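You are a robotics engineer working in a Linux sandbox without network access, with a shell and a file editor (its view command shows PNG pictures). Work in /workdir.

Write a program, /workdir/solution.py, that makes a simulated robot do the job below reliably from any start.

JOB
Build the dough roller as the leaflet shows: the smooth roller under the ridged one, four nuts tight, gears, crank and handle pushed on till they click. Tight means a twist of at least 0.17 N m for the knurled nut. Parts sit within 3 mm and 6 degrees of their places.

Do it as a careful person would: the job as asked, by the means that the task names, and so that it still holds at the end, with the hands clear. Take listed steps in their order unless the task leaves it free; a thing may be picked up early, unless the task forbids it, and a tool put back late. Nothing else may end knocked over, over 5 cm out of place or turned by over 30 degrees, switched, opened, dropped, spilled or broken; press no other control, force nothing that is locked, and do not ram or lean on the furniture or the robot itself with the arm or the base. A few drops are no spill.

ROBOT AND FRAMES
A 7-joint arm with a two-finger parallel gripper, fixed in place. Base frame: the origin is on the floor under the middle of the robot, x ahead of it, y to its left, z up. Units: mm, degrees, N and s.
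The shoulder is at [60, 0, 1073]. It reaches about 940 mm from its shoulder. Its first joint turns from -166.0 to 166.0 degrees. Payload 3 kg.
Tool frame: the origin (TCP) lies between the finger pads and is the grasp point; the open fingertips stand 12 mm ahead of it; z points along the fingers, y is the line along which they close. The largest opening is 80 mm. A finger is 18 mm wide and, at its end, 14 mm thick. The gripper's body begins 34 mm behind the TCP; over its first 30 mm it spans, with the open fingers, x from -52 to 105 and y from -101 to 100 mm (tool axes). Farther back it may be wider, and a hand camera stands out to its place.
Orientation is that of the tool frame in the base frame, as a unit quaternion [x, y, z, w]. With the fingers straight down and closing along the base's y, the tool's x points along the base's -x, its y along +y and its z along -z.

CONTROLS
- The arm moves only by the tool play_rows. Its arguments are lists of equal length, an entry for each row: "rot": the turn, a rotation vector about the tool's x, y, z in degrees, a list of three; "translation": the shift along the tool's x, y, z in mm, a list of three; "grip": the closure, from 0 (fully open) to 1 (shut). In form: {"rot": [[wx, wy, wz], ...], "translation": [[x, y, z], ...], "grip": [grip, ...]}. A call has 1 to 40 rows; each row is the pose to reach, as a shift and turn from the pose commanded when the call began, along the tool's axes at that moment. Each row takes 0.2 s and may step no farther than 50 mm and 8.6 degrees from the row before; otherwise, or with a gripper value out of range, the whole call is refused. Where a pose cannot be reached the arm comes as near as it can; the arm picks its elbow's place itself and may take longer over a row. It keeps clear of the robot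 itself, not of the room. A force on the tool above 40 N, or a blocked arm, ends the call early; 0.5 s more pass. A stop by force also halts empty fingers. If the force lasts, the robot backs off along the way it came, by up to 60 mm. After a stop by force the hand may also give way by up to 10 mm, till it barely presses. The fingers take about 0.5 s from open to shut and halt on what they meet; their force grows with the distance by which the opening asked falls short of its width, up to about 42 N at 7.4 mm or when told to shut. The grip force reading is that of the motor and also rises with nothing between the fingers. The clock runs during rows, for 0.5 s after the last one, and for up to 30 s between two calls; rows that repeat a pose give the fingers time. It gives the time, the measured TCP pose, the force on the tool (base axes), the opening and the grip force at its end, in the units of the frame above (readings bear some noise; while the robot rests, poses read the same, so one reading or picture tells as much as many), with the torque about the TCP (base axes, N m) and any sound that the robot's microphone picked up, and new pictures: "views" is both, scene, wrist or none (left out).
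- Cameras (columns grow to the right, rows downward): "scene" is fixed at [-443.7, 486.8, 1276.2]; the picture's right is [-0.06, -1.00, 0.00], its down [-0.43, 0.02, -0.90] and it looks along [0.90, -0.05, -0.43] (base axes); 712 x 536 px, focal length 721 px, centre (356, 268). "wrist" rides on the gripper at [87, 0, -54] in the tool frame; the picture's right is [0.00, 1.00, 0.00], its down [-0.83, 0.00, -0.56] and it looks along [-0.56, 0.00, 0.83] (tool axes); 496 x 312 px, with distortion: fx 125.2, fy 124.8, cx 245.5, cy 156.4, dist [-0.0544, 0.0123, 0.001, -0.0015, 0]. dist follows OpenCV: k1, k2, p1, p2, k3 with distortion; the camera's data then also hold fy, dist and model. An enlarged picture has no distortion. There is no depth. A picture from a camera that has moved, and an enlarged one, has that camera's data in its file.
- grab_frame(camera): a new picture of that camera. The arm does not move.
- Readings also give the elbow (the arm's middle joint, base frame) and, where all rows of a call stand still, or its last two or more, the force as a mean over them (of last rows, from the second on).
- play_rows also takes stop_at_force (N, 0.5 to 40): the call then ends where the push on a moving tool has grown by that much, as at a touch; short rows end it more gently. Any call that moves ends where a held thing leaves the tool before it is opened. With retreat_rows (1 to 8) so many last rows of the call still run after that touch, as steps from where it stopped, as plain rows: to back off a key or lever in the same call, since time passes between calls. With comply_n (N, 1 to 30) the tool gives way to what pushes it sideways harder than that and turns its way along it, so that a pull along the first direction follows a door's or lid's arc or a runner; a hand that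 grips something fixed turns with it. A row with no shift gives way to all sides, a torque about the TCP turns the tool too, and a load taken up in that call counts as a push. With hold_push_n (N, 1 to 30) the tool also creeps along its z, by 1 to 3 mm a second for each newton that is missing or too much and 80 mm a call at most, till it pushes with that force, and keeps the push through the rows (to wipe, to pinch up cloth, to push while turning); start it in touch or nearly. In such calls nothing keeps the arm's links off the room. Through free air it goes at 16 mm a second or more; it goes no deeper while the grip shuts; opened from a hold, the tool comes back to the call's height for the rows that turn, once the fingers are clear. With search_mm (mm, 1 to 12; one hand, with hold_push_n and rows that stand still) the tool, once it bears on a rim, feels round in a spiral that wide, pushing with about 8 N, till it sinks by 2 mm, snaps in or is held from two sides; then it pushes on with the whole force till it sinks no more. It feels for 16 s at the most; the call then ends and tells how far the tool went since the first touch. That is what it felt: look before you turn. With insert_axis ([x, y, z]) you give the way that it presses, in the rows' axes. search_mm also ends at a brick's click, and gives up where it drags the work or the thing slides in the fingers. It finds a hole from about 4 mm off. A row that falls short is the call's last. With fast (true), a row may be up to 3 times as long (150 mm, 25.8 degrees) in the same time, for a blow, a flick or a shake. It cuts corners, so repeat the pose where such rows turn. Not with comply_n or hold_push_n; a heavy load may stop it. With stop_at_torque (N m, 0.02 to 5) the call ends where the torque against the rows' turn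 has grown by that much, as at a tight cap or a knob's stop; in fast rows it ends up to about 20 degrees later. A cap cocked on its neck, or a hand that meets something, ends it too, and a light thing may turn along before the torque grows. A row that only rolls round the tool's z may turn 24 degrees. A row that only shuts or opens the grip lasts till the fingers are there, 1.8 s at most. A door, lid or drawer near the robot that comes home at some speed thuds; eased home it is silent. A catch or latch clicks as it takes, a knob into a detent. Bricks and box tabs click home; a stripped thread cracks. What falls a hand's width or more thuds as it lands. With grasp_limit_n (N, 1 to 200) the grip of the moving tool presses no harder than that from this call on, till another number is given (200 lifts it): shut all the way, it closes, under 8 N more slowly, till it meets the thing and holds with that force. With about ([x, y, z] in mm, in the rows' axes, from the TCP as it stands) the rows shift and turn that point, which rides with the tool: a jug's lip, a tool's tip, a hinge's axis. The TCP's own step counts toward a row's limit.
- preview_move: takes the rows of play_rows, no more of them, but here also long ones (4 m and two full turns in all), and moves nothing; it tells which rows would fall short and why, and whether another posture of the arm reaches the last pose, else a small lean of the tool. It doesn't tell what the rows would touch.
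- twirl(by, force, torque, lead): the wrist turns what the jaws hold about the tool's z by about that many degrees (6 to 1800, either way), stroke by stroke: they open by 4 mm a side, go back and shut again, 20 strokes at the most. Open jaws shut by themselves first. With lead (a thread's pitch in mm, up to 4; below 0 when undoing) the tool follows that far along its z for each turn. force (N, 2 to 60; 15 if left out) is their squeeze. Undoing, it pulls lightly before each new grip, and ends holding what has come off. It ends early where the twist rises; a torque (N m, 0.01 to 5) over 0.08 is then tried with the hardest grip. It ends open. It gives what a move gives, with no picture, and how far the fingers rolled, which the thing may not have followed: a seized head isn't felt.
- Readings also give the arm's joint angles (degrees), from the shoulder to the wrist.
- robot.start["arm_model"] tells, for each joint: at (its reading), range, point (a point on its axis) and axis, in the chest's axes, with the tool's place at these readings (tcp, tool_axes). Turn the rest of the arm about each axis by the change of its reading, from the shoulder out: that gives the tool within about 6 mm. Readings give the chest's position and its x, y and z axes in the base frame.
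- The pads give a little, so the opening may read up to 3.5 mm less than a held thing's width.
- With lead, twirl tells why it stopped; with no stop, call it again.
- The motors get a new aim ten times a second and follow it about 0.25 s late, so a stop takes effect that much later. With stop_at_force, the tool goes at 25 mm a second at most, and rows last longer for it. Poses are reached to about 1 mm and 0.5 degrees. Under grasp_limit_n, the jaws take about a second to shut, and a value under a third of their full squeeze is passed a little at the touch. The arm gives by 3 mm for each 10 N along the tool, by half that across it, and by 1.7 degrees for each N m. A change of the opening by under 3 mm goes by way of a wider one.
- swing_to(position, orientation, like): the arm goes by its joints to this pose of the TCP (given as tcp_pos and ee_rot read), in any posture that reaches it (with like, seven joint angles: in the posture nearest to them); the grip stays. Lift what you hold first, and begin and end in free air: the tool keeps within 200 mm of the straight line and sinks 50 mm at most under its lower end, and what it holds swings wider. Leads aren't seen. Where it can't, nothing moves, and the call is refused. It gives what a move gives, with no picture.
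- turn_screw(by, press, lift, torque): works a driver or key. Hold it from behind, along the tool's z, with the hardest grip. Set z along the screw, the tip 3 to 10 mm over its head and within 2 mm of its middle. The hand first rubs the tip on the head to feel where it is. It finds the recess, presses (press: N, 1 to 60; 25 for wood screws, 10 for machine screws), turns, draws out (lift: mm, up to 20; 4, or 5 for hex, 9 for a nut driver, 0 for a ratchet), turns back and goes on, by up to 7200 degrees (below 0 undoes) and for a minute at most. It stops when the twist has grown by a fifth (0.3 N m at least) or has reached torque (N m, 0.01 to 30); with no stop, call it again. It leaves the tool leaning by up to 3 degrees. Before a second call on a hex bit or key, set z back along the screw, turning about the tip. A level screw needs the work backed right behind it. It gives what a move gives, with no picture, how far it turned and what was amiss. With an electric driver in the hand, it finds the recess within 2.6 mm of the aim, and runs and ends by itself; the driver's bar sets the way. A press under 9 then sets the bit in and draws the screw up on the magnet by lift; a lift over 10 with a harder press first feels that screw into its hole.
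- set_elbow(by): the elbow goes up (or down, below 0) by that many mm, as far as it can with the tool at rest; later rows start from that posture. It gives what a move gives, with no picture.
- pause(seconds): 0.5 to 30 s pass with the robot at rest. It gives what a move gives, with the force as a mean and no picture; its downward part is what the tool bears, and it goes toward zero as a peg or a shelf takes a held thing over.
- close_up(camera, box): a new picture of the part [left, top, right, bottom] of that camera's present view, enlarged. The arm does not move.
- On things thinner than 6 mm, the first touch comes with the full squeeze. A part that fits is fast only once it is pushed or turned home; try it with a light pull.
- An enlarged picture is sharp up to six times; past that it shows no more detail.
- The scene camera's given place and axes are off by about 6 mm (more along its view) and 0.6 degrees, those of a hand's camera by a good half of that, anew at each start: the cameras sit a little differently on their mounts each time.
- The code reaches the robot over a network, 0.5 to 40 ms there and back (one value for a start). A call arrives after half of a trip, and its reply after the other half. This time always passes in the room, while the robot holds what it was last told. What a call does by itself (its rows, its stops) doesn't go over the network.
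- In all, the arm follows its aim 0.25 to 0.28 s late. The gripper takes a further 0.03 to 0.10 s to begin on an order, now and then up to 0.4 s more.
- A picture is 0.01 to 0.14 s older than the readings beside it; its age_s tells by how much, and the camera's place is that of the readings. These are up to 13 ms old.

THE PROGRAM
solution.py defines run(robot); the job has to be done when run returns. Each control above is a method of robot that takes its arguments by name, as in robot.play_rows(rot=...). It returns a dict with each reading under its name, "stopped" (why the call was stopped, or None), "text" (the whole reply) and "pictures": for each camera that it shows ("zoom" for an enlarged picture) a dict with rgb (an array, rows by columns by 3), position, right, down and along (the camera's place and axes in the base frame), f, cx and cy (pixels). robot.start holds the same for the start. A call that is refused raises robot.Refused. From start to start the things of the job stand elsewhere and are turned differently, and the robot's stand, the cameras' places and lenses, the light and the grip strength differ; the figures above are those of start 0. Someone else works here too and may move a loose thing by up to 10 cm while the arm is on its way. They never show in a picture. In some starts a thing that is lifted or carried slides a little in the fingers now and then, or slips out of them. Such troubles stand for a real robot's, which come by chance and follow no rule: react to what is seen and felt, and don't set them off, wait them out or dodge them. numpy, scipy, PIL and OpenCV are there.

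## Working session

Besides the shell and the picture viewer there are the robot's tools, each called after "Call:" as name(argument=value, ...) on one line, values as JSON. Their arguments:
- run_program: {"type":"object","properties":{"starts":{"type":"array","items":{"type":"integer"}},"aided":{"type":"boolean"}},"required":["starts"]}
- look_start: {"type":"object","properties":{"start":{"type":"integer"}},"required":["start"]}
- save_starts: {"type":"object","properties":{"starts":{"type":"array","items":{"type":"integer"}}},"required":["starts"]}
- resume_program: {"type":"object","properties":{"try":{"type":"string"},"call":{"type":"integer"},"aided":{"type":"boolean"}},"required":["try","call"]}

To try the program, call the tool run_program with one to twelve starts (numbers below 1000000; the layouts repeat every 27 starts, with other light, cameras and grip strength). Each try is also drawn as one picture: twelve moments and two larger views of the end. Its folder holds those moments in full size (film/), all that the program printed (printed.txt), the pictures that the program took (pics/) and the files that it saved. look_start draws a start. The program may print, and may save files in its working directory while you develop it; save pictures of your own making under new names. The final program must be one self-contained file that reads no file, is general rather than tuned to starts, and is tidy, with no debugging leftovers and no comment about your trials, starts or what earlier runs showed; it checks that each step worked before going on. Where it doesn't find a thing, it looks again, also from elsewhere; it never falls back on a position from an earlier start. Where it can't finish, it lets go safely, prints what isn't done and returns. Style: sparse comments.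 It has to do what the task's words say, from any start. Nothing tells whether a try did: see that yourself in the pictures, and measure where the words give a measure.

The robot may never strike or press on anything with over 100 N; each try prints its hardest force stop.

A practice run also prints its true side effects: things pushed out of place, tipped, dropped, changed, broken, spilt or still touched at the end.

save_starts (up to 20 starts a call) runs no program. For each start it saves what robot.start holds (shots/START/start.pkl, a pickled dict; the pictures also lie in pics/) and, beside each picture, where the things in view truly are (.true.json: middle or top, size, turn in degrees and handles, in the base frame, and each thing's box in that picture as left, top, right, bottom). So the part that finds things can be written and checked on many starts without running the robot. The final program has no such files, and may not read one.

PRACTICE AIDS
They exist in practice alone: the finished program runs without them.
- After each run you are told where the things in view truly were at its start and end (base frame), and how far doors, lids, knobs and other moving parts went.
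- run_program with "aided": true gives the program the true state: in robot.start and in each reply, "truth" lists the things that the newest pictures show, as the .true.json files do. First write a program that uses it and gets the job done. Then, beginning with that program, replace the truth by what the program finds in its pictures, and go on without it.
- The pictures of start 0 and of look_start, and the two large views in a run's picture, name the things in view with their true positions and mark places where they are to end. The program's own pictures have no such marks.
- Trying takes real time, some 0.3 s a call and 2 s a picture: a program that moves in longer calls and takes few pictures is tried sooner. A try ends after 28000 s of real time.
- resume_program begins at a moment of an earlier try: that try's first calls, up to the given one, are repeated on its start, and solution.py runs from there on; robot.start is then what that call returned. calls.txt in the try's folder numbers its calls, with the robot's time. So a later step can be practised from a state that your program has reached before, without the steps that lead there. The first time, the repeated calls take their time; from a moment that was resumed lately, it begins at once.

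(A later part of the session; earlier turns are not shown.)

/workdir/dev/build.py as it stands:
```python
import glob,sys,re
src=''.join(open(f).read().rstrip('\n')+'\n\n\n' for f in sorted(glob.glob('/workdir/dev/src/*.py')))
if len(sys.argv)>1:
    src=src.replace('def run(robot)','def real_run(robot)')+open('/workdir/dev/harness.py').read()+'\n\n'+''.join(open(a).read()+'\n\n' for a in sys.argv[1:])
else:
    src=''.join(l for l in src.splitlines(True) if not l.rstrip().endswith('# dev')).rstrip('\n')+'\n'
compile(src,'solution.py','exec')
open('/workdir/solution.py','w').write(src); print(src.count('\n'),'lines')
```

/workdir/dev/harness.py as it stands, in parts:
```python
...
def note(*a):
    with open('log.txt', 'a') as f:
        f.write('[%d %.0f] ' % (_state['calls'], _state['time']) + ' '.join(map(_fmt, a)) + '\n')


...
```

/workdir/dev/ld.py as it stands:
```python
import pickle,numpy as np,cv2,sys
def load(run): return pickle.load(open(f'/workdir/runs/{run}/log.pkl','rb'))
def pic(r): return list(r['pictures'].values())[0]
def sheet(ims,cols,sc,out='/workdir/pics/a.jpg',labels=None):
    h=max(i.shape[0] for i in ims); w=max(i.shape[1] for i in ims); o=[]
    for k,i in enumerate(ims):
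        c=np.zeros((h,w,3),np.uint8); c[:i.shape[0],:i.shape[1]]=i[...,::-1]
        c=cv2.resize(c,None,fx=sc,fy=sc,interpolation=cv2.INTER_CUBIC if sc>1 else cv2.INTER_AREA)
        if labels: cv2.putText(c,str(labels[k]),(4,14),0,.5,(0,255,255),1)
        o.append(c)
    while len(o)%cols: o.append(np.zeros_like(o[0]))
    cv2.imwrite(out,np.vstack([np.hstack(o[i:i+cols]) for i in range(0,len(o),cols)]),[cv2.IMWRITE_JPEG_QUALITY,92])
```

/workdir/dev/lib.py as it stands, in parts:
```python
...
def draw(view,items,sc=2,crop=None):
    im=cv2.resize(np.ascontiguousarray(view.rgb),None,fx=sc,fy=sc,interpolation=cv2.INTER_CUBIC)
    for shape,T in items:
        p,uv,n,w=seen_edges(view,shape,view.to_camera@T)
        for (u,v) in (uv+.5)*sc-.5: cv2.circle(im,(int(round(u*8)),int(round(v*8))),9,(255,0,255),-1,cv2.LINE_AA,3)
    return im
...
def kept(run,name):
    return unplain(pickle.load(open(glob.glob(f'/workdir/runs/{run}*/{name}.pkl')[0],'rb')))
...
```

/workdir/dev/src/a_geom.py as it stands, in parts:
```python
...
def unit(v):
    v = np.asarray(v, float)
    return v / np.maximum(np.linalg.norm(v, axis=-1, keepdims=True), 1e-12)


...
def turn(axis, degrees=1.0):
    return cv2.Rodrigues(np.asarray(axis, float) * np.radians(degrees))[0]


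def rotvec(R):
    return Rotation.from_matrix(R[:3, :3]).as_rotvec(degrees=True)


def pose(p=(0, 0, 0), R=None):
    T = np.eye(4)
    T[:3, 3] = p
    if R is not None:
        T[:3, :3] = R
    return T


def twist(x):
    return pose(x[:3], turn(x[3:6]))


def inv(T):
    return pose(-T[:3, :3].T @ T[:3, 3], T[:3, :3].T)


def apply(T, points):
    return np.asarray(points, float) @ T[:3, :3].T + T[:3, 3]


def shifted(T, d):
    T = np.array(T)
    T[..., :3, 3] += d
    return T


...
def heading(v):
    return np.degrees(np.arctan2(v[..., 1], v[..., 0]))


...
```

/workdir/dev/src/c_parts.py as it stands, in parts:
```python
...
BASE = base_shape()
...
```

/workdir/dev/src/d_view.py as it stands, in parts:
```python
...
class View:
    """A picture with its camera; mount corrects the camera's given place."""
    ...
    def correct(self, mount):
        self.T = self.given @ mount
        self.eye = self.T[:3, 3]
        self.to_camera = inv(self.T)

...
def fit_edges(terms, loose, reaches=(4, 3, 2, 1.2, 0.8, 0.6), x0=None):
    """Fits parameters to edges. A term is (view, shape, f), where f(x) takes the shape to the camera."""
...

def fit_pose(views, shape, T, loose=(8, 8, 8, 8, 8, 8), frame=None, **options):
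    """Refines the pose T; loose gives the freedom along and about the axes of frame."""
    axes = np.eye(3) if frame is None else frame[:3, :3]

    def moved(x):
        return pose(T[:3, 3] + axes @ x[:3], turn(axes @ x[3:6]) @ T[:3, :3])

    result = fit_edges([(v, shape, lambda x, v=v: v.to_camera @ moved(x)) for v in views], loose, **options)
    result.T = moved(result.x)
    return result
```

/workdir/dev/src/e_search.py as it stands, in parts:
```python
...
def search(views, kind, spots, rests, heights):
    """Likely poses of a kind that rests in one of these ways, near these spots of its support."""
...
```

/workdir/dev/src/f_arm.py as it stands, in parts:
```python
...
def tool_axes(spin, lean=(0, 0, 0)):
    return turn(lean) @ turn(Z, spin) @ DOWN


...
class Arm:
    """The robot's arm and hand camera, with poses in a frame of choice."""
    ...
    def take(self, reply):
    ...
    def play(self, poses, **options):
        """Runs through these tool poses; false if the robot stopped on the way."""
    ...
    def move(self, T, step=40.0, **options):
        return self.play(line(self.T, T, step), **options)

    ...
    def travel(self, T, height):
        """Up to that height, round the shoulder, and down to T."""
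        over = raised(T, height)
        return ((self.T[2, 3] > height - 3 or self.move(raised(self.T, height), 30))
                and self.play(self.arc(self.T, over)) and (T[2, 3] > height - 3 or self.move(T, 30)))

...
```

View /workdir/pics/a.jpg

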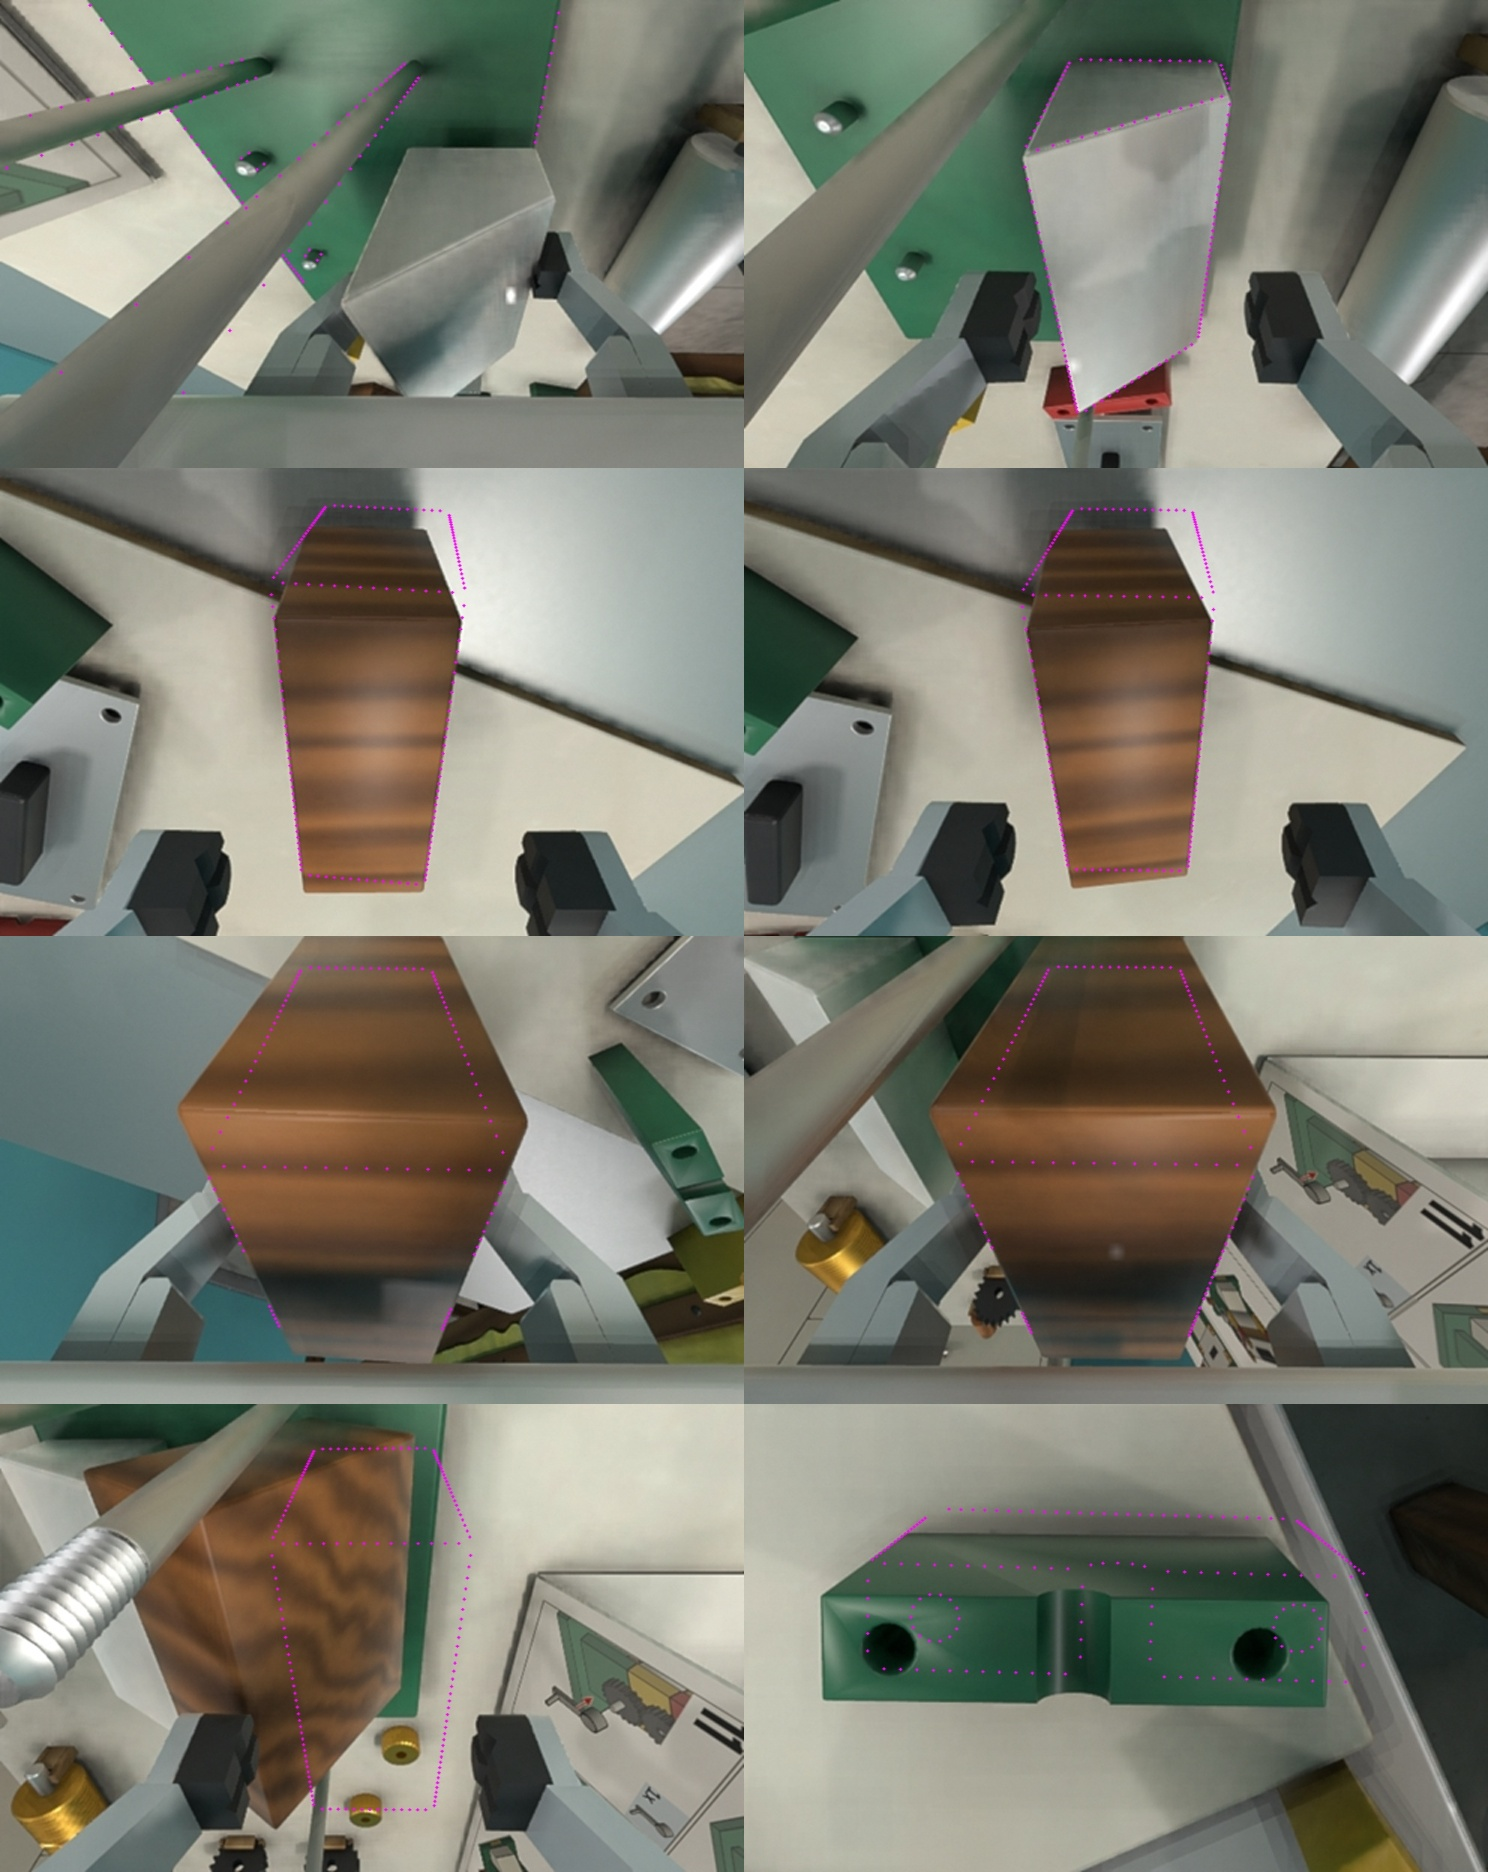

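```bash
cd /workdir/runs; for d in 007* 008* 009*; do echo $d $(grep -h -E "mount" $d/log.txt | cut -c1-200); done; ls 009_start7/pics | head -12; cat 009_start7/pics/$(ls 009_start7/pics | grep json | sed -n 6p); sed -n 360,392p 009_start7/texts.txt | cut -c1-330
```

```text
007_start0 [11 15] mount [-1.53 -7.78 4.44 -0.34 -0.01 -0.01 0.79 -1.49 -8.02 0.3 -0.15 0.03] [0.18 0.13 0.27 0.07 0.09 0.15 0.61 0.44 0.35 0.07 0.1 0.15] 0.97 0.35
007_start1 [16 22] mount [ 4.11 -0.97 1.88 -0.03 -0.14 0.1 -2.82 0.67 -1.35 0.22 -0.17 -0.14] [0.1 0.1 0.24 0.06 0.06 0.14 0.55 0.37 0.31 0.06 0.09 0.13] 0.96 0.38
007_start5 [16 24] mount [ 0.57 -0.59 5.84 0.19 -0.13 0.12 0.29 1.05 -3.4 0.14 -0.22 -0.1 ] [0.1 0.1 0.25 0.06 0.06 0.15 0.56 0.38 0.34 0.06 0.09 0.14] 0.95 0.46
007_start8 [16 24] mount [-2.28 -5.1 -4.39 0.09 -0.13 0.16 2.9 -0.28 0.85 0.2 0.17 0.11] [0.11 0.12 0.27 0.07 0.06 0.14 0.57 0.39 0.34 0.07 0.09 0.13] 0.94 0.51
008_start11 [11 16] mount [ -1.87 10.39 1.05 0.13 0.04 -0.28 -1.6 -1.65 -13.56 0.18 0.08 0.12] [0.31 0.25 0.91 0.16 0.16 0.38 1.48 1.27 1.09 0.18 0.23 0.36] 0.31 0.66
008_start14 [12 15] mount [ 1.46 -0.8 5.32 0.28 0.11 -0.06 -0.08 3.12 -3.9 -0.16 -0.28 0.07] [0.13 0.15 0.49 0.09 0.09 0.31 0.88 0.6 0.53 0.1 0.15 0.29] 0.95 0.43
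008_start17 [16 21] mount [-3.47 -6.39 -1.38 0.12 0.02 0.27 0.93 -1.58 -6.85 0.13 -0.03 -0.23] [0.25 0.29 0.55 0.15 0.14 0.32 1.45 1. 0.62 0.17 0.24 0.28] 0.35 0.67
008_start19 [16 24] mount [ 1.63 -1.5 0.72 -0.12 0.08 0.26 -1.83 0. -2.11 0.3 0.1 -0.07] [0.1 0.11 0.25 0.06 0.06 0.14 0.56 0.38 0.31 0.06 0.09 0.13] 0.96 0.39
008_start2 [14 21] mount [ 1.76 -3.33 2.55 -0.1 0. 0.28 -0.85 -1.51 -5.49 0.14 0.12 -0.16] [0.11 0.11 0.32 0.06 0.07 0.18 0.66 0.4 0.41 0.07 0.11 0.18] 0.96 0.37
008_start3 [14 18] mount [-3.73 1. -5.08 0.05 0.25 0.03 1.85 -2.74 5.52 -0.31 0.26 0.02] [0.12 0.11 0.31 0.06 0.07 0.19 0.63 0.39 0.4 0.07 0.11 0.18] 0.97 0.37
008_start6 [16 23] mount [ 4.65 -6.03 -2.59 -0.46 -0.22 0.08 -2.09 -2.48 -3.12 0.61 -0.1 -0.06] [0.1 0.11 0.25 0.06 0.06 0.14 0.58 0.39 0.31 0.06 0.1 0.13] 0.97 0.37
008_start9 [16 22] mount [ 3.29 1.01 -1.86 0.24 -0.18 0.29 -4.63 -1.13 -1.71 0.1 0.15 -0.05] [0.1 0.11 0.25 0.06 0.06 0.15 0.6 0.4 0.33 0.07 0.1 0.14] 0.95 0.42
009_start4 [16 28] mount [ 2.63 -1.18 -1.08 -0.27 -0.13 -0.03 -1.55 0.95 0.42 0.26 -0.17 -0.03] [0.09 0.1 0.23 0.06 0.05 0.14 0.54 0.37 0.29 0.06 0.09 0.12] 0.96 0.37
009_start7 [14 24] mount [ 1.97 7.56 -4.98 0.37 -0.3 0.76 0.34 -0.17 7.11 -0.74 0.08 -0.85] [0.16 0.11 0.33 0.07 0.08 0.22 0.73 0.48 0.47 0.08 0.13 0.21] 0.78 0.66
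000_scene.json
000_scene.png
000_wrist.json
000_wrist.png
003_wrist.json
003_wrist.png
004_zoom.json
004_zoom.png
007_zoom.json
007_zoom.png
009_zoom.json
009_zoom.png
{"position": [449.4, 306.1, 1158.7], "right": [-0.7075, 0.7067, 0.005], "down": [0.6922, 0.6917, 0.2061], "along": [0.1423, 0.1493, -0.9786], "f": 597.9, "cx": 249.9, "cy": 159.4, "age_s": 0.11}#48 play_rows {'rot': (5, [0.0, 0.0, 0.0]), 'translation': (5, [-0.19, 0.08, 13.0]), 'grip': (5, 1.0), 'stop_at_force': 5}
time_s: 86.2
tcp_pos: [481.4, 316.6, 792.7]
ee_rot: [0.926, -0.376, 0.01, -0.003]
wrist_force: [-0.3, -0.5, -1.9]
moment: [-0.01, -0.04, -0.02]
grip_width: 43.9
grip_force: 44.3
joint angles: [39.5, 25.9, -2.3, 131.5, 0.6, 21.8, -99.0]
elbow: [223.5, 132.2, 1321.2]
joints allow a turn about the tool's z of: [260.0, -150.0]
chest position: [-0.2, 0.0, 1073.1]
chest axes: [[1.0, 0.0, 0.0], [0.0, 1.0, 0.0], [0.0, 0.0, 1.0]]
stopped in row 5: the force on the tool changed by as much as was asked; the commanded pose now lies on the row's line, as far along as the tool got
#49 play_rows {'rot': (2, [0.0, 0.0, 0.0]), 'translation': (2, [-0.12, 0.05, 8.52]), 'grip': (2, 1.0), 'stop_at_force': 10, 'comply_n': 3}
time_s: 87.2
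tcp_pos: [481.8, 316.3, 790.6]
ee_rot: [0.926, -0.376, 0.002, -0.002]
wrist_force: [0.3, -0.3, 1.6]
moment: [-0.11, -0.03, 0.0]
grip_width: 43.9
grip_force: 44.3
joint angles: [38.4, 26.3, -1.3, 131.1, 1.4, 22.3, -99.9]
elbow: [229.0, 130.6, 1318.8]
joints allow a turn about the tool's z of: [260.0, -150.0]
chest position: [-0.2, 0.0, 1073.1]
chest axes: [[1.0, 0.0, 0.0], [0.0, 1.0, 0.0], [0.0, 0.0, 1.0]]
stopped in row 2: the force on the tool changed by as much as was asked; the commanded pose now lies on the row's line, as far along as the tool got
#50 play_rows {'rot': (1, [0.0, 0.0, 0.0]), 'translation': (1, [0.0, 0.0, 0.0]), 'grip': (1, 0.38)}
time_s: 88.1
tcp_pos: [481.8, 316.4, 790.6]
ee_rot: [0.926, -0.376, 0.002, -0.002]
wrist_force: [0.0, 0.0, -0.2]
```

```bash
cd /workdir/dev; python - <<'E'
import re
s=open('src/d_view.py').read()
old=s[s.index('def fit_pose('):]
new='''def best_fit(terms, loose, tries=0, good=0.88, **options):
    """Fits from further starting points while too few of the edges are found."""
    best, dice = fit_edges(terms, loose, **options), np.random.default_rng(0)
    for k in range(tries):
        if best.share > good:
            break
        kick = dice.normal(size=len(loose)) * loose
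        x0 = best.x + kick * (dice.random(len(loose)) < 0.4) if k % 2 else kick * 0.8
        fit = fit_edges(terms, loose, x0=x0, **options)
        best = max(best, fit, key=lambda f: f.share - 0.004 * ((f.x / loose) ** 2).sum())
    return best


def fit_pose(views, shape, T, loose=(8, 8, 8, 8, 8, 8), frame=None, **options):
    """Refines the pose T; loose gives the freedom along and about the axes of frame."""
    axes = np.eye(3) if frame is None else frame[:3, :3]

    def moved(x):
        return pose(T[:3, 3] + axes @ x[:3], turn(axes @ x[3:6]) @ T[:3, :3])

    result = best_fit([(v, shape, lambda x, v=v: v.to_camera @ moved(x)) for v in views], loose, **options)
    result.T = moved(result.x)
    return result
'''
open('src/d_view.py','w').write(s.replace(old,new))
E
cat >> lib.py <<'E'

def pic_of(run,n,kind='zoom'):
    f=glob.glob(f'/workdir/runs/{run}/pics/{n:03d}_{kind}.png')[0]
    d=json.load(open(f[:-4]+'.json')); d['rgb']=cv2.imread(f)[...,::-1].copy(); return d
def zooms(run): return sorted(int(os.path.basename(f)[:3]) for f in glob.glob(f'/workdir/runs/{run}/pics/*_zoom.png'))
E
cat > t_cal3.py <<'E'
from lib import *
import time,re
for run in ['009_start7','008_start11','008_start17','007_start0']:
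    log=open(f'/workdir/runs/{run}/log.txt').read()
    nb=int(re.findall(r'\[(\d+) \d+\] base',log)[-1]); nm=int(re.findall(r'\[(\d+) \d+\] mount',log)[0])
    d=kept(run,'survey'); F=d.get('kit',d.get('frame'))
    v0=View(pic_of(run,nb))
    away=unit(F[:3,3]-v0.eye)
    fit=fit_pose([v0],BASE,F,(15,15,15,.5,.5,4),reaches=(12,9,6,4,3,2,1.2),tries=30)
    print(run,fit.share,fit.T[:3,3],F[:3,3])
    views=[View(pic_of(run,n),to_frame=inv(fit.T)) for n in zooms(run) if nb<n<=nm]
    terms = [(v, BASE, lambda x, v=v: inv(v.given @ twist(x[6:])) @ twist(x[:6])) for v in views]
    t=time.time()
    f = best_fit(terms, np.array((6, 6, 6, 0.3, 0.3, 1, 3, 3, 6, 0.4, 0.4, 0.4)),20,0.92, reaches=(12, 9, 6, 4, 3, 2, 1.2, 0.8, 0.6, 0.6))
    print(len(views),f.x,f.share,f.spread,time.time()-t,(fit.T@twist(f.x[:6]))[:3,3])
    if run=='009_start7': sheet([draw(v,[],1) for v in views] and [ (v.correct(twist(f.x[6:])),draw(v,[(BASE,twist(f.x[:6]))],1))[1] for v in views],2,1.5)
E
python t_cal3.py
```

```text
009_start7 0.0 [503.79 360.3  752.2 ] [503.79 360.3  752.2 ]
0 [0. 0. 0. 0. 0. 0. 0. 0. 0. 0. 0. 0.] 0.0 9.0 0.00045371055603027344 [503.79 360.3  752.2 ]Traceback (most recent call last):
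  File "/workdir/dev/t_cal3.py", line 16, in <module>
    if run=='009_start7': sheet([draw(v,[],1) for v in views] and [ (v.correct(twist(f.x[6:])),draw(v,[(BASE,twist(f.x[:6]))],1))[1] for v in views],2,1.5)
                          ~~~~~^^^^^^^^^^^^^^^^^^^^^^^^^^^^^^^^^^^^^^^^^^^^^^^^^^^^^^^^^^^^^^^^^^^^^^^^^^^^^^^^^^^^^^^^^^^^^^^^^^^^^^^^^^^^^^^^^^^^^^^^^^^^
  File "/workdir/dev/ld.py", line 5, in sheet
    h=max(i.shape[0] for i in ims); w=max(i.shape[1] for i in ims); o=[]
ValueError: max() iterable argument is empty
```

```bash
cd /workdir/dev; sed -i "s/\\\\] base',log/\\\\] base \\\\d',log/" t_cal3.py; grep -n "findall" t_cal3.py | cut -c1-100; python t_cal3.py
```

```text
5:    nb=int(re.findall(r'\[(\d+) \d+\] base \d',log)[-1]); nm=int(re.findall(r'\[(\d+) \d+\] mount'
009_start7 0.9677829021136714 [497.16 356.39 757.12] [503.79 360.3  752.2 ]
4 [ 0.43  7.67 -5.82 -0.04 -0.13 -0.57  3.01  2.39  9.99 -0.3  -0.35 -0.04] 0.8834933473121842 0.6018304609428775 8.32398271560669 [502.88 361.54 751.32]Traceback (most recent call last):
  File "/workdir/dev/t_cal3.py", line 6, in <module>
    d=kept(run,'survey'); F=d.get('kit',d.get('frame'))
  File "/workdir/dev/lib.py", line 23, in kept
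    return unplain(pickle.load(open(glob.glob(f'/workdir/runs/{run}*/{name}.pkl')[0],'rb')))
                                    ~~~~~~~~~~~~~~~~~~~~~~~~~~~~~~~~~~~~~~~~~~~~~^^^
IndexError: list index out of range
```

```bash
cd /workdir/dev; cat > t_cal3.py <<'E'
from lib import *
import time,re
for run in ['009_start7','008_start11','008_start17','007_start0']:
    log=open(f'/workdir/runs/{run}/log.txt').read()
    nb=int(re.findall(r'\[(\d+) \d+\] base \d',log)[-1]); nm=int(re.findall(r'\[(\d+) \d+\] mount',log)[0])
    p=np.array(re.findall(r'\] base \d.*\[(.*)\]',log)[-1].split(),float)
    v0=View(pic_of(run,nb))
    az=heading(p-[60,0,0])
    fit=max((fit_pose([v0],BASE,pose(p,turn(Z,az-90+a)),(15,15,15,.5,.5,4),reaches=(12,9,6,4,3,2,1.2),tries=10) for a in range(-30,31,10)),key=lambda f:f.share)
    print(run,fit.share,fit.T[:3,3])
    views=[View(pic_of(run,n),to_frame=inv(fit.T)) for n in zooms(run) if nb<n<=nm]
    terms = [(v, BASE, lambda x, v=v: inv(v.given @ twist(x[6:])) @ twist(x[:6])) for v in views]
    t=time.time()
    f = best_fit(terms, np.array((6, 6, 6, 0.3, 0.3, 1, 3, 3, 6, 0.4, 0.4, 0.4)),20,0.92, reaches=(12, 9, 6, 4, 3, 2, 1.2, 0.8, 0.6, 0.6))
    print(len(views),f.x,f.share,f.spread,time.time()-t,(fit.T@twist(f.x[:6]))[:3,3])
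    for v in views:
        v.correct(twist(f.x[6:])); g=fit_pose([v],BASE,twist(f.x[:6]),(5,5,5,1,1,1),reaches=(6,4,3,2,1,.7),tries=20); print('   ',g.share,g.spread,g.x)
    if run=='009_start7': sheet([draw(v,[(BASE,twist(f.x[:6]))],2) for v in views],2,.75)
E
python t_cal3.py
```

```text
009_start7 0.9691180170517527 [497.08 356.33 757.17]
4 [ 0.48  7.75 -5.87  0.02 -0.15 -0.54  2.85  2.42 10.01 -0.3  -0.32 -0.05] 0.8842516213663493 0.6095197051944292 8.713946104049683 [502.88 361.49 751.29]
    0.9681936114356511 0.30191731664785115 [ 0.65  0.82 -0.15  0.03 -0.22  0.34]
    0.9870966262592464 0.34183546619217126 [ 2.02 -0.39 -1.33 -0.16 -0.5   0.46]
    0.9819846479185536 0.3299757052603164 [-0.33 -0.28 -0.35  0.13  0.12  0.36]
    0.9347479848722131 0.39343294373477733 [-0.03  0.68  0.17  0.05  0.    0.25]
008_start11 0.9507681120810986 [479.07 398.61 746.79]
3 [-6.69 -8.55  3.6  -0.47  0.09  0.05  4.65 -0.19 -7.93  0.61  0.22 -0.09] 0.9629439286846678 0.45247487041636875 0.27387094497680664 [468.26 397.24 750.28]
    0.9628301051178099 0.3404110569338963 [-0.03 -0.08 -0.02 -0.19 -0.07  0.18]
    0.984633315542089 0.3770698736086612 [ 0.08  0.04 -0.18  0.01  0.13  0.07]
    0.9528989968503783 0.37891863504847567 [-0.48 -0.06  0.12 -0.02  0.06  0.14]Traceback (most recent call last):
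  File "/workdir/dev/t_cal3.py", line 7, in <module>
    v0=View(pic_of(run,nb))
            ~~~~~~^^^^^^^^
  File "/workdir/dev/lib.py", line 42, in pic_of
    f=glob.glob(f'/workdir/runs/{run}/pics/{n:03d}_{kind}.png')[0]
      ~~~~~~~~~~~~~~~~~~~~~~~~~~~~~~~~~~~~~~~~~~~~~~~~~~~~~~~~~^^^
IndexError: list index out of range
```

View /workdir/pics/a.jpg

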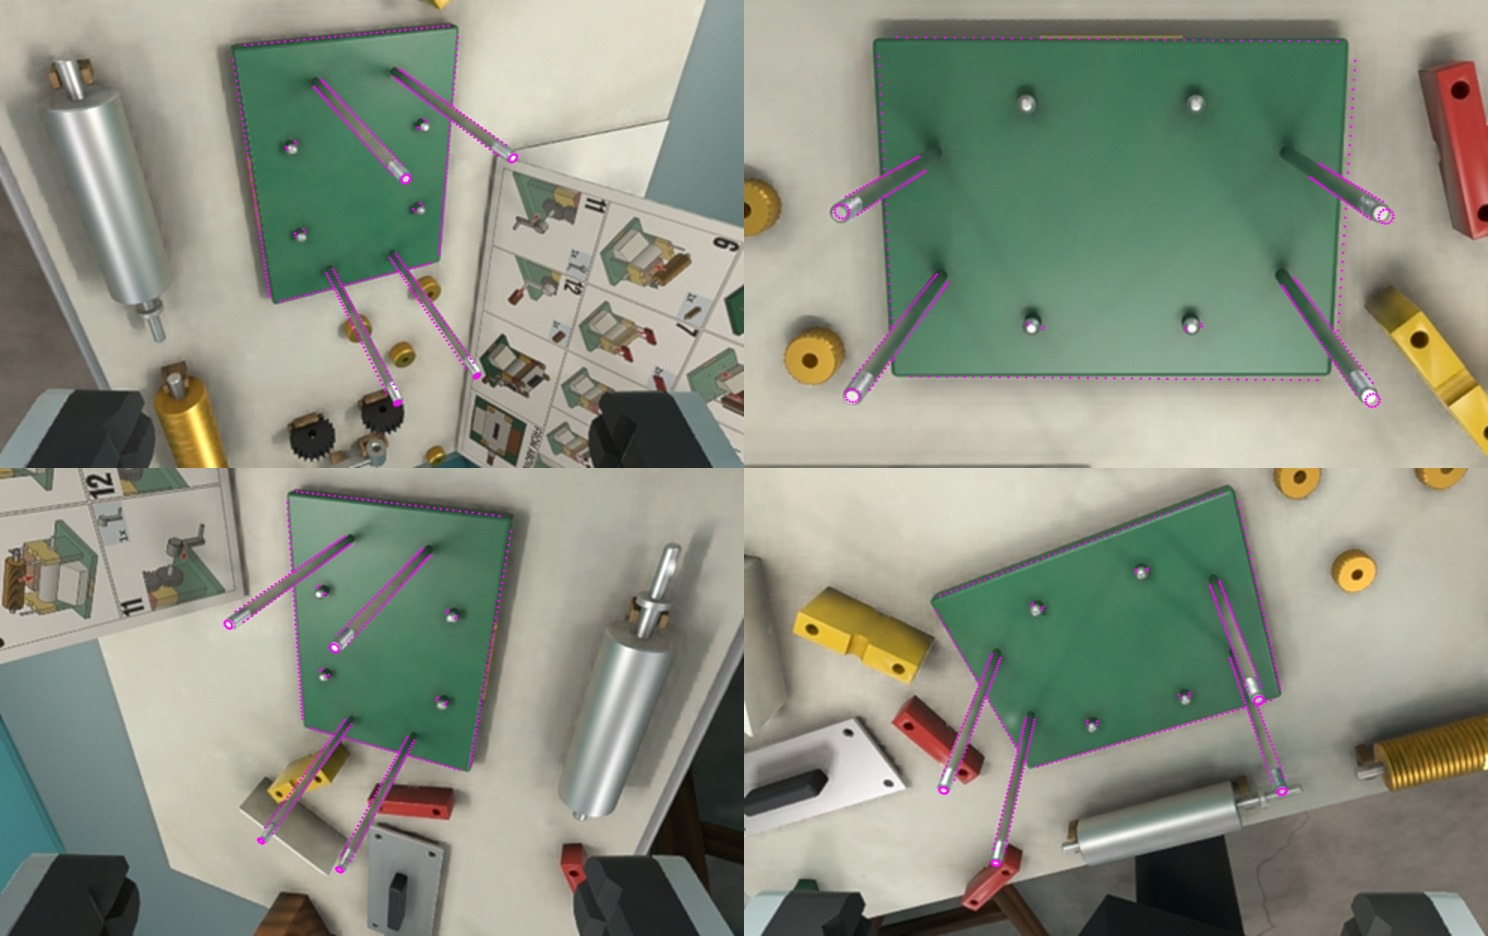

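```bash
cd /workdir/runs/009_start7; awk '/^#/{h=$0} /^stopped|fell short|short/{print substr(h,1,150); print substr($0,1,300)}' texts.txt; sed -n '/^#5 /,/^#15 /p' texts.txt | grep -E "^#|tcp_pos|wrist_force|joint angles" | cut -c1-170
```

```text
#48 play_rows {'rot': (5, [0.0, 0.0, 0.0]), 'translation': (5, [-0.19, 0.08, 13.0]), 'grip': (5, 1.0), 'stop_at_force': 5}
stopped in row 5: the force on the tool changed by as much as was asked; the commanded pose now lies on the row's line, as far along as the tool got
#49 play_rows {'rot': (2, [0.0, 0.0, 0.0]), 'translation': (2, [-0.12, 0.05, 8.52]), 'grip': (2, 1.0), 'stop_at_force': 10, 'comply_n': 3}
stopped in row 2: the force on the tool changed by as much as was asked; the commanded pose now lies on the row's line, as far along as the tool got
#65 play_rows {'rot': (23, [1.09, 0.45, -179.91]), 'translation': (23, [-29.58, -6.1, 41.79]), 'grip': (23, 0.26)}
stopped in row 22: the force on the tool passed its limit at 40 N (the readings are from after the stop); the commanded pose is now the measured one
#81 play_rows {'rot': (5, [0.0, 0.0, 0.0]), 'translation': (5, [-0.21, 0.05, 13.0]), 'grip': (5, 1.0), 'stop_at_force': 5}
stopped in row 3: the force on the tool changed by as much as was asked; the commanded pose now lies on the row's line, as far along as the tool got
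#83 play_rows {'rot': (3, [0.0, 0.0, 0.0]), 'translation': (3, [-0.25, 0.01, 14.53]), 'grip': (3, 1.0), 'stop_at_force': 10, 'comply_n': 3}
stopped in row 3: the force on the tool changed by as much as was asked; the commanded pose now lies on the row's line, as far along as the tool got
#5 play_rows {'rot': (13, [-18.05, -16.19, 83.47]), 'translation': (13, [-30.75, 88.72, 31.8]), 'grip': (13, 0.0)}
tcp_pos: [363.8, 367.8, 1039.7]
wrist_force: [0.0, 0.7, 0.0]
joint angles: [38.4, -18.6, 12.9, 151.0, 4.2, 25.0, 93.1]
#6 close_up {'camera': 'wrist', 'box': [156.6816934029215, 102.7666594526253, 330.0486822136587, 211.82008789808904]}
#7 play_rows {'rot': (14, [34.56, 34.68, -85.19]), 'translation': (14, [-103.37, 85.1, -6.77]), 'grip': (14, 0.0)}
tcp_pos: [491.8, 348.6, 1077.6]
wrist_force: [-0.1, -0.3, -0.4]
joint angles: [35.1, 15.3, 5.1, 94.7, -2.8, 92.4, -4.4]
#8 close_up {'camera': 'wrist', 'box': [193.99460770433893, 123.64141813370354, 295.9642110234033, 187.78358796343758]}
#9 play_rows {'rot': (14, [34.81, -34.53, -85.12]), 'translation': (14, [56.41, -102.78, 64.18]), 'grip': (14, 0.0)}
tcp_pos: [510.5, 221.1, 1039.4]
wrist_force: [0.0, -0.1, -1.1]
joint angles: [33.6, -13.5, -8.1, 145.8, 12.0, 26.9, -119.8]
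#10 close_up {'camera': 'wrist', 'box': [160.24441191415605, 103.6772048811699, 333.28975616885043, 212.52830852525184]}
#11 play_rows {'rot': (11, [-19.26, -14.02, -68.63]), 'translation': (11, [-67.51, -176.01, 54.37]), 'grip': (11, 0.0)}
tcp_pos: [591.7, 400.8, 1056.3]
wrist_force: [0.6, -0.5, 0.4]
joint angles: [38.0, 21.6, -1.2, 91.2, 0.7, 67.5, -168.2]
#12 close_up {'camera': 'wrist', 'box': [163.59949042240152, 101.38047633719981, 326.17117027825265, 203.64330721426745]}
#13 play_rows {'rot': (35, [4.48, -9.86, -89.99]), 'translation': (35, [-67.88, -115.02, 10.24]), 'grip': (35, 0.0)}
tcp_pos: [482.2, 476.0, 1047.5]
wrist_force: [0.3, -0.2, 0.5]
joint angles: [74.7, 26.0, -32.7, 88.9, 14.1, 79.3, 104.6]
#14 close_up {'camera': 'wrist', 'box': [150.07252403760273, 94.79196030451521, 331.2937727222604, 208.7859715738967]}
#15 play_rows {'rot': (1, [0.0, 0.0, 0.0]), 'translation': (1, [-0.27, -0.86, -4.92]), 'grip': (1, 0.0)}
```

```bash
cd /workdir/dev; cat > /tmp/t.py <<'E'
import sys; sys.path.insert(0,'/workdir/dev')
from lib import *
import re
for run in ['009_start7','009_start4']:
    txt=open(f'/workdir/runs/{run}/texts.txt').read()
    calls={int(c.split()[0]):c for c in re.split(r'^#',txt,flags=re.M)[1:]}
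    for n in zooms(run)[:9]:
        c=calls[n-1]
        if 'tcp_pos' not in c: continue
        p=eval(re.search(r'tcp_pos: (.*)',c)[1]); q=eval(re.search(r'ee_rot: (.*)',c)[1])
        T=pose(p,Rotation.from_quat(q).as_matrix()); d=pic_of(run,n)
        print(n,apply(inv(T),d['position']),d['age_s'])
E
python /tmp/t.py; sed -n 1,16p /workdir/runs/009_start7/calls.txt | cut -c1-100
```

```text
12 [-138.44  216.9   -31.55] 0.088
14 [-118.42  142.06  -78.72] 0.103
17 [-129.96  566.2   -40.17] 0.107
20 [  86.94 -260.16  -49.26] 0.099
12 [ -98.31  -57.62 -103.12] 0.046
14 [-137.04  210.18  -28.08] 0.026
1 1.2 s play_rows
2 2.9 s play_rows
3 2.9 s grab_frame
4 3.1 s close_up
5 7.0 s play_rows
6 7.0 s close_up
7 10.5 s play_rows
8 10.5 s close_up
9 13.9 s play_rows
10 13.9 s close_up
11 16.6 s play_rows
12 16.7 s close_up
13 24.2 s play_rows
14 24.2 s close_up
15 25.7 s play_rows
16 29.2 s play_rows
```

```bash
cd /workdir/runs/009_start7; ls pics | grep png | tr '\n' ' '; grep -E "close_up|grab" calls.txt | awk '{printf $1" "}'; echo; for n in 007 009 012 014 017; do cat pics/${n}_zoom.json; echo; done
```

```text
000_scene.png 000_wrist.png 003_wrist.png 004_zoom.png 007_zoom.png 009_zoom.png 012_zoom.png 014_zoom.png 017_zoom.png 020_zoom.png 021_zoom.png 024_zoom.png 025_zoom.png 026_zoom.png 027_zoom.png 029_zoom.png 030_zoom.png 031_zoom.png 032_zoom.png 035_zoom.png 036_zoom.png 040_zoom.png 048_zoom.png 053_zoom.png 054_zoom.png 061_zoom.png 069_zoom.png 072_zoom.png 076_zoom.png 084_zoom.png 090_zoom.png 091_zoom.png 102_zoom.png 108_zoom.png 3 4 6 8 10 12 14 17 18 20 21 22 23 25 26 27 28 30 31 34 41 45 46 52 59 61 64 71 75 76 86 91 
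{"position": [287.8, 414.5, 1087.9], "right": [0.655, 0.6533, 0.3798], "down": [0.4338, -0.7367, 0.5188], "along": [0.6187, -0.175, -0.7658], "f": 344.7, "cx": 253.3, "cy": 153.5, "age_s": 0.091}
{"position": [449.4, 306.1, 1158.7], "right": [-0.7075, 0.7067, 0.005], "down": [0.6922, 0.6917, 0.2061], "along": [0.1423, 0.1493, -0.9786], "f": 597.9, "cx": 249.9, "cy": 159.4, "age_s": 0.11}
{"position": [557.3, 145.8, 1087.9], "right": [-0.6486, -0.6588, -0.3812], "down": [-0.7407, 0.431, 0.5155], "along": [-0.1754, 0.6166, -0.7674], "f": 344.9, "cx": 243.2, "cy": 151.2, "age_s": 0.088}
{"position": [669.9, 437.0, 1107.9], "right": [0.4193, -0.9078, -0.0022], "down": [-0.7479, -0.3469, 0.5661], "along": [-0.5147, -0.2358, -0.8243], "f": 368.4, "cx": 249.0, "cy": 168.3, "age_s": 0.103}
{"position": [451.5, 560.4, 1094.3], "right": [0.8958, 0.4134, -0.1634], "down": [0.4233, -0.681, 0.5976], "along": [0.1358, -0.6044, -0.785], "f": 328.9, "cx": 260.5, "cy": 168.9, "age_s": 0.107}
```

```bash
cd /workdir/dev; cat >> lib.py <<'E'
def call_map(run):
    cs=[int(l.split()[0]) for l in open(f'/workdir/runs/{run}/calls.txt') if 'close_up' in l]
    return dict(zip(cs,zooms(run)))
E
cat > /tmp/t.py <<'E'
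import sys; sys.path.insert(0,'/workdir/dev')
from lib import *
import re
for run in ['009_start7','009_start4']:
    txt=open(f'/workdir/runs/{run}/texts.txt').read()
    calls={int(c.split()[0]):c for c in re.split(r'^#',txt,flags=re.M)[1:]}
    for n,k in list(call_map(run).items())[:12]:
        c=calls[n-1]
        if 'tcp_pos' not in c: continue
        p=eval(re.search(r'tcp_pos: (.*)',c)[1]); q=eval(re.search(r'ee_rot: (.*)',c)[1])
        T=pose(p,Rotation.from_quat(q).as_matrix()); d=pic_of(run,k)
        print(n,apply(inv(T),d['position']),d['age_s'],re.search(r'joint angles: (.*)',c)[1])
E
python /tmp/t.py
```

```text
6 [ 86.86  -1.03 -52.3 ] 0.091 [38.4, -18.6, 12.9, 151.0, 4.2, 25.0, 93.1]
8 [ 86.33   0.48 -52.23] 0.11 [35.1, 15.3, 5.1, 94.7, -2.8, 92.4, -4.4]
10 [ 86.43   0.83 -52.36] 0.088 [33.6, -13.5, -8.1, 145.8, 12.0, 26.9, -119.8]
12 [ 85.89  -0.2  -52.07] 0.103 [38.0, 21.6, -1.2, 91.2, 0.7, 67.5, -168.2]
14 [ 86.83  -0.35 -52.13] 0.107 [74.7, 26.0, -32.7, 88.9, 14.1, 79.3, 104.6]
17 [ 86.92   0.46 -52.28] 0.099 [24.2, 32.8, -25.0, 77.8, 14.4, 72.3, -47.4]
20 [ 87.11   0.41 -52.24] 0.113 [44.6, 6.4, -19.1, 113.9, 2.2, 59.4, -21.2]
6 [ 86.47  -1.07 -52.18] 0.022 [61.8, -7.6, -11.8, 140.9, -8.3, 24.4, 102.0]
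8 [ 87.59   0.12 -51.99] 0.021 [67.1, -22.3, -36.9, 162.4, -27.9, 12.6, 10.1]
10 [ 86.76  -0.3  -52.14] 0.046 [71.7, 32.8, -43.3, 78.9, 16.4, 97.8, -16.2]
12 [ 86.69   1.06 -52.87] 0.026 [68.0, -4.8, -39.9, 136.3, 8.7, 26.7, -114.7]
14 [ 86.02   0.32 -52.23] 0.049 [59.1, 36.6, -31.0, 73.6, 18.6, 74.6, -176.6]
16 [ 86.63  -0.26 -52.31] 0.02 [86.1, 54.3, -67.0, 67.5, 46.1, 95.3, 92.3]
19 [ 87.14  -0.53 -52.44] 0.038 [37.8, 50.9, -53.6, 61.1, 38.8, 84.5, -52.4]
22 [ 87.06   0.04 -52.2 ] 0.044 [83.6, 30.1, -66.0, 101.4, 29.6, 68.1, -35.6]
```

```bash
cd /workdir/dev; cat > x_settle.py <<'E'
def experiment(robot):
    arm = Arm(robot)
    def trace(label, goal):
        out = [arm.T[:3, 3] - goal[:3, 3]]; rot=[rotvec(arm.T @ inv(goal))]
        for _ in range(4):
            arm.take(robot.pause(seconds=0.5))
            out.append(arm.T[:3, 3] - goal[:3, 3]); rot.append(rotvec(arm.T @ inv(goal)))
        note(label, np.array(out).ravel(), '|', rot[0], rot[-1])
    for p, s in (((500, 300, 1050), 0), ((450, -200, 1000), 90), ((300, 500, 1050), 120), ((500, 300, 1000), 30)):
        T = pose(p, tool_axes(s))
        arm.travel(T, 1000); trace('long', T)
        arm.move(T, 15); trace(' fix', T)
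        arm.move(T, 15); trace(' fix', T)
        T = shifted(T, -30 * Z)
        arm.move(T, 10); trace('down', T)
        T = shifted(T, 0.5 * X)
        arm.move(T, 10); trace('tiny', T)
        arm.play([arm.T]); trace('none', T)
E
python build.py x_settle.py
```

```text
1693 lines
```

Call:
run_program(starts=[7])

```text
start 7: the program ran to its end; ended at 127 s after 121 calls; force stops 0; side effects: none; picture: runs/010_start7/film.png
truly, at the start (base frame, mm): feed block middle [264.0, 733.0, 790.0], turned 158.0 degrees; outlet ramp middle [404.0, 599.0, 777.0], turned -166.0 degrees; tall block middle [182.0, 623.0, 779.0], turned -71.0 degrees; tall block middle [113.0, 512.0, 779.0], turned 110.0 degrees; middle block middle [23.0, 559.0, 761.0], turned -125.0 degrees; middle block middle [449.0, 514.0, 773.0], turned -6.0 degrees; cap block middle [240.0, 366.0, 764.0], turned 75.0 degrees; cap block middle [376.0, 450.0, 764.0], turned -28.0 degrees; smooth roller middle [388.0, 252.0, 774.0], turned -135.0 degrees; ridged roller middle [555.0, 85.0, 774.0], turned -135.0 degrees; guard plate middle [281.0, 549.0, 772.0], turned -45.0 degrees; gear middle [658.0, 126.0, 772.0], turned -135.0 degrees; gear middle [711.0, 179.0, 772.0], turned -135.0 degrees; roller crank middle [748.0, 101.0, 771.0], turned -135.0 degrees; crank handle middle [698.0, 34.0, 767.0], turned -135.0 degrees; knurled nut middle [647.0, 313.0, 759.0], turned 120.0 degrees
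truly, at the end (base frame, mm): feed block middle [264.0, 733.0, 790.0], turned 158.0 degrees; outlet ramp middle [404.0, 599.0, 777.0], turned -166.0 degrees; tall block middle [182.0, 623.0, 779.0], turned -71.0 degrees; tall block middle [113.0, 512.0, 779.0], turned 110.0 degrees; middle block middle [23.0, 559.0, 761.0], turned -125.0 degrees; middle block middle [449.0, 514.0, 773.0], turned -6.0 degrees; cap block middle [240.0, 366.0, 764.0], turned 75.0 degrees; cap block middle [376.0, 450.0, 764.0], turned -28.0 degrees; smooth roller middle [388.0, 252.0, 774.0], turned -135.0 degrees; ridged roller middle [555.0, 85.0, 774.0], turned -135.0 degrees; guard plate middle [281.0, 549.0, 772.0], turned -45.0 degrees; gear middle [658.0, 126.0, 772.0], turned -135.0 degrees; gear middle [711.0, 179.0, 772.0], turned -135.0 degrees; roller crank middle [748.0, 101.0, 771.0], turned -135.0 degrees; crank handle middle [698.0, 34.0, 767.0], turned -135.0 degrees; knurled nut middle [647.0, 313.0, 759.0], turned 120.0 degrees
```

```bash
cd /workdir/runs; cat 010*/log.txt | sed 's/  */ /g' | cut -c1-200
```

```text
[5 6] long [ 2.3 -1. 1.1 2.1 -0.7 0.9 2.1 -0.7 0.9 2.1 -0.7 0.9 2.1 -0.7 0.9] | [0.11 0.11 0. ] [0. 0. 0.]
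[10 10] fix [-0.6 0.4 -1.1 -0.5 0.3 -0.9 -0.5 0.3 -0.9 -0.5 0.3 -0.9 -0.5 0.3 -0.9] | [0. 0. 0.] [0. 0. 0.]
[15 15] fix [-0.3 0.3 0.1 -0.2 0.3 0. -0.2 0.3 0. -0.2 0.3 0. -0.2 0.3 0. ] | [0. 0. 0.] [0. 0. 0.]
[20 20] down [-0.5 -0.1 -1.5 -0.6 -0.1 -1.3 -0.6 -0.1 -1.3 -0.6 -0.1 -1.3 -0.6 -0.1 -1.3] | [0. 0. 0.] [0. 0. 0.]
[25 25] tiny [-0.4 0.9 0.8 -0.5 0.7 0.7 -0.5 0.7 0.7 -0.5 0.7 0.7 -0.5 0.7 0.7] | [0. 0. 0.] [0. 0. 0.]
[30 30] none [-0.5 0.7 0.7 -0.5 0.7 0.7 -0.5 0.7 0.7 -0.5 0.7 0.7 -0.5 0.7 0.7] | [0. 0. 0.] [0. 0. 0.]
[35 37] long [-0.6 0. 1.4 -0.4 0.2 1.4 -0.4 0.2 1.4 -0.4 0.2 1.4 -0.4 0.2 1.4] | [-0.08 -0.24 0.16] [-0.16 -0.16 0. ]
[40 42] fix [-0.4 -0.6 -0.7 -0.5 -0.7 -0.6 -0.5 -0.7 -0.6 -0.5 -0.7 -0.6 -0.5 -0.7 -0.6] | [ 0.32 -0.16 0.16] [ 0.32 -0.16 0. ]
[45 47] fix [ 0.6 0.3 -0.7 0.6 0.3 -0.6 0.6 0.3 -0.6 0.6 0.3 -0.6 0.6 0.3 -0.6] | [-0.24 0.41 0. ] [-0.24 0.41 0. ]
[50 52] down [-0.1 0.1 0.3 -0.2 0.2 0.4 -0.3 0.2 0.4 -0.2 0.2 0.4 -0.2 0.2 0.4] | [-0.24 -0.08 0. ] [-0.24 -0.08 0. ]
[55 56] tiny [ 0.4 -0.2 -0.4 0.3 -0.2 -0.4 0.3 -0.2 -0.4 0.3 -0.2 -0.4 0.3 -0.2 -0.4] | [ 0.32 -0. 0.08] [ 0.32 -0. 0. ]
[60 61] none [ 0.3 -0.2 -0.4 0.3 -0.2 -0.4 0.3 -0.2 -0.4 0.3 -0.2 -0.4 0.3 -0.2 -0.4] | [ 0.32 -0. 0. ] [ 0.32 -0. 0. ]
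[66 71] long [ 0.5 -0.7 0.2 0.7 -1. 0.2 0.7 -1. 0.2 0.7 -1. 0.2 0.7 -1. 0.2] | [ 0.06 0.1 -0.26] [ 0.11 0.2 -0.26]
[71 76] fix [-0.2 -0.1 0.2 -0.2 -0.1 0.2 -0.2 -0.1 0.2 -0.2 -0.1 0.2 -0.2 -0.1 0.2] | [0.11 0.2 0.25] [0.11 0.2 0.25]
[76 80] fix [-0.4 0. 0.2 -0.3 0. 0.2 -0.3 0. 0.2 -0.3 0. 0.2 -0.3 0. 0.2] | [-0.33 -0.34 0.25] [-0.33 -0.34 0.25]
[81 86] down [-0.4 0.2 0.4 -0.3 0.2 0.6 -0.3 0.2 0.6 -0.3 0.2 0.6 -0.3 0.2 0.6] | [ 0.06 0.1 -0.26] [ 0.11 0.2 -0.26]
[86 90] tiny [0.3 0.4 0.3 0.3 0.3 0.3 0.2 0.3 0.3 0.3 0.3 0.3 0.3 0.3 0.3] | [ 0.11 0.2 -0.26] [ 0.11 0.2 -0.26]
[91 95] none [0.3 0.3 0.3 0.3 0.3 0.3 0.2 0.3 0.3 0.3 0.3 0.3 0.3 0.3 0.3] | [ 0.11 0.2 -0.26] [ 0.11 0.2 -0.26]
[96 102] long [0.7 0.3 0.4 0.7 0.6 0.4 0.6 0.6 0.4 0.6 0.6 0.4 0.6 0.6 0.4] | [-0.08 -0.14 0.16] [-0.08 -0.14 0.38]
[101 107] fix [ 0.2 -0.1 0.2 0.1 -0.1 0.2 0.1 0. 0.3 0.1 -0.1 0.2 0.1 0. 0.2] | [-0.08 -0.14 -0.09] [-0.08 -0.14 -0.09]
[106 112] fix [ 0.1 -0.1 0.2 0.1 0. 0.2 0.1 0. 0.2 0.1 0. 0.2 0.1 -0.1 0.2] | [-0.08 -0.14 -0.09] [-0.08 -0.14 -0.09]
[111 117] down [ 0. 0.3 -1.5 0.1 0.4 -1.1 0. 0.4 -1.1 0. 0.3 -1.1 0.1 0.3 -1.1] | [-0.08 -0.14 -0.09] [-0.08 -0.14 -0.09]
[116 122] tiny [0.6 0.4 0.4 0.5 0.4 0.2 0.5 0.4 0.2 0.5 0.4 0.2 0.5 0.4 0.2] | [ 0.38 0.34 -0.09] [ 0.38 0.34 -0.09]
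[121 127] none [0.5 0.4 0.2 0.5 0.4 0.2 0.5 0.4 0.2 0.5 0.4 0.2 0.5 0.4 0.2] | [ 0.38 0.34 -0.09] [ 0.38 0.34 -0.09]
```

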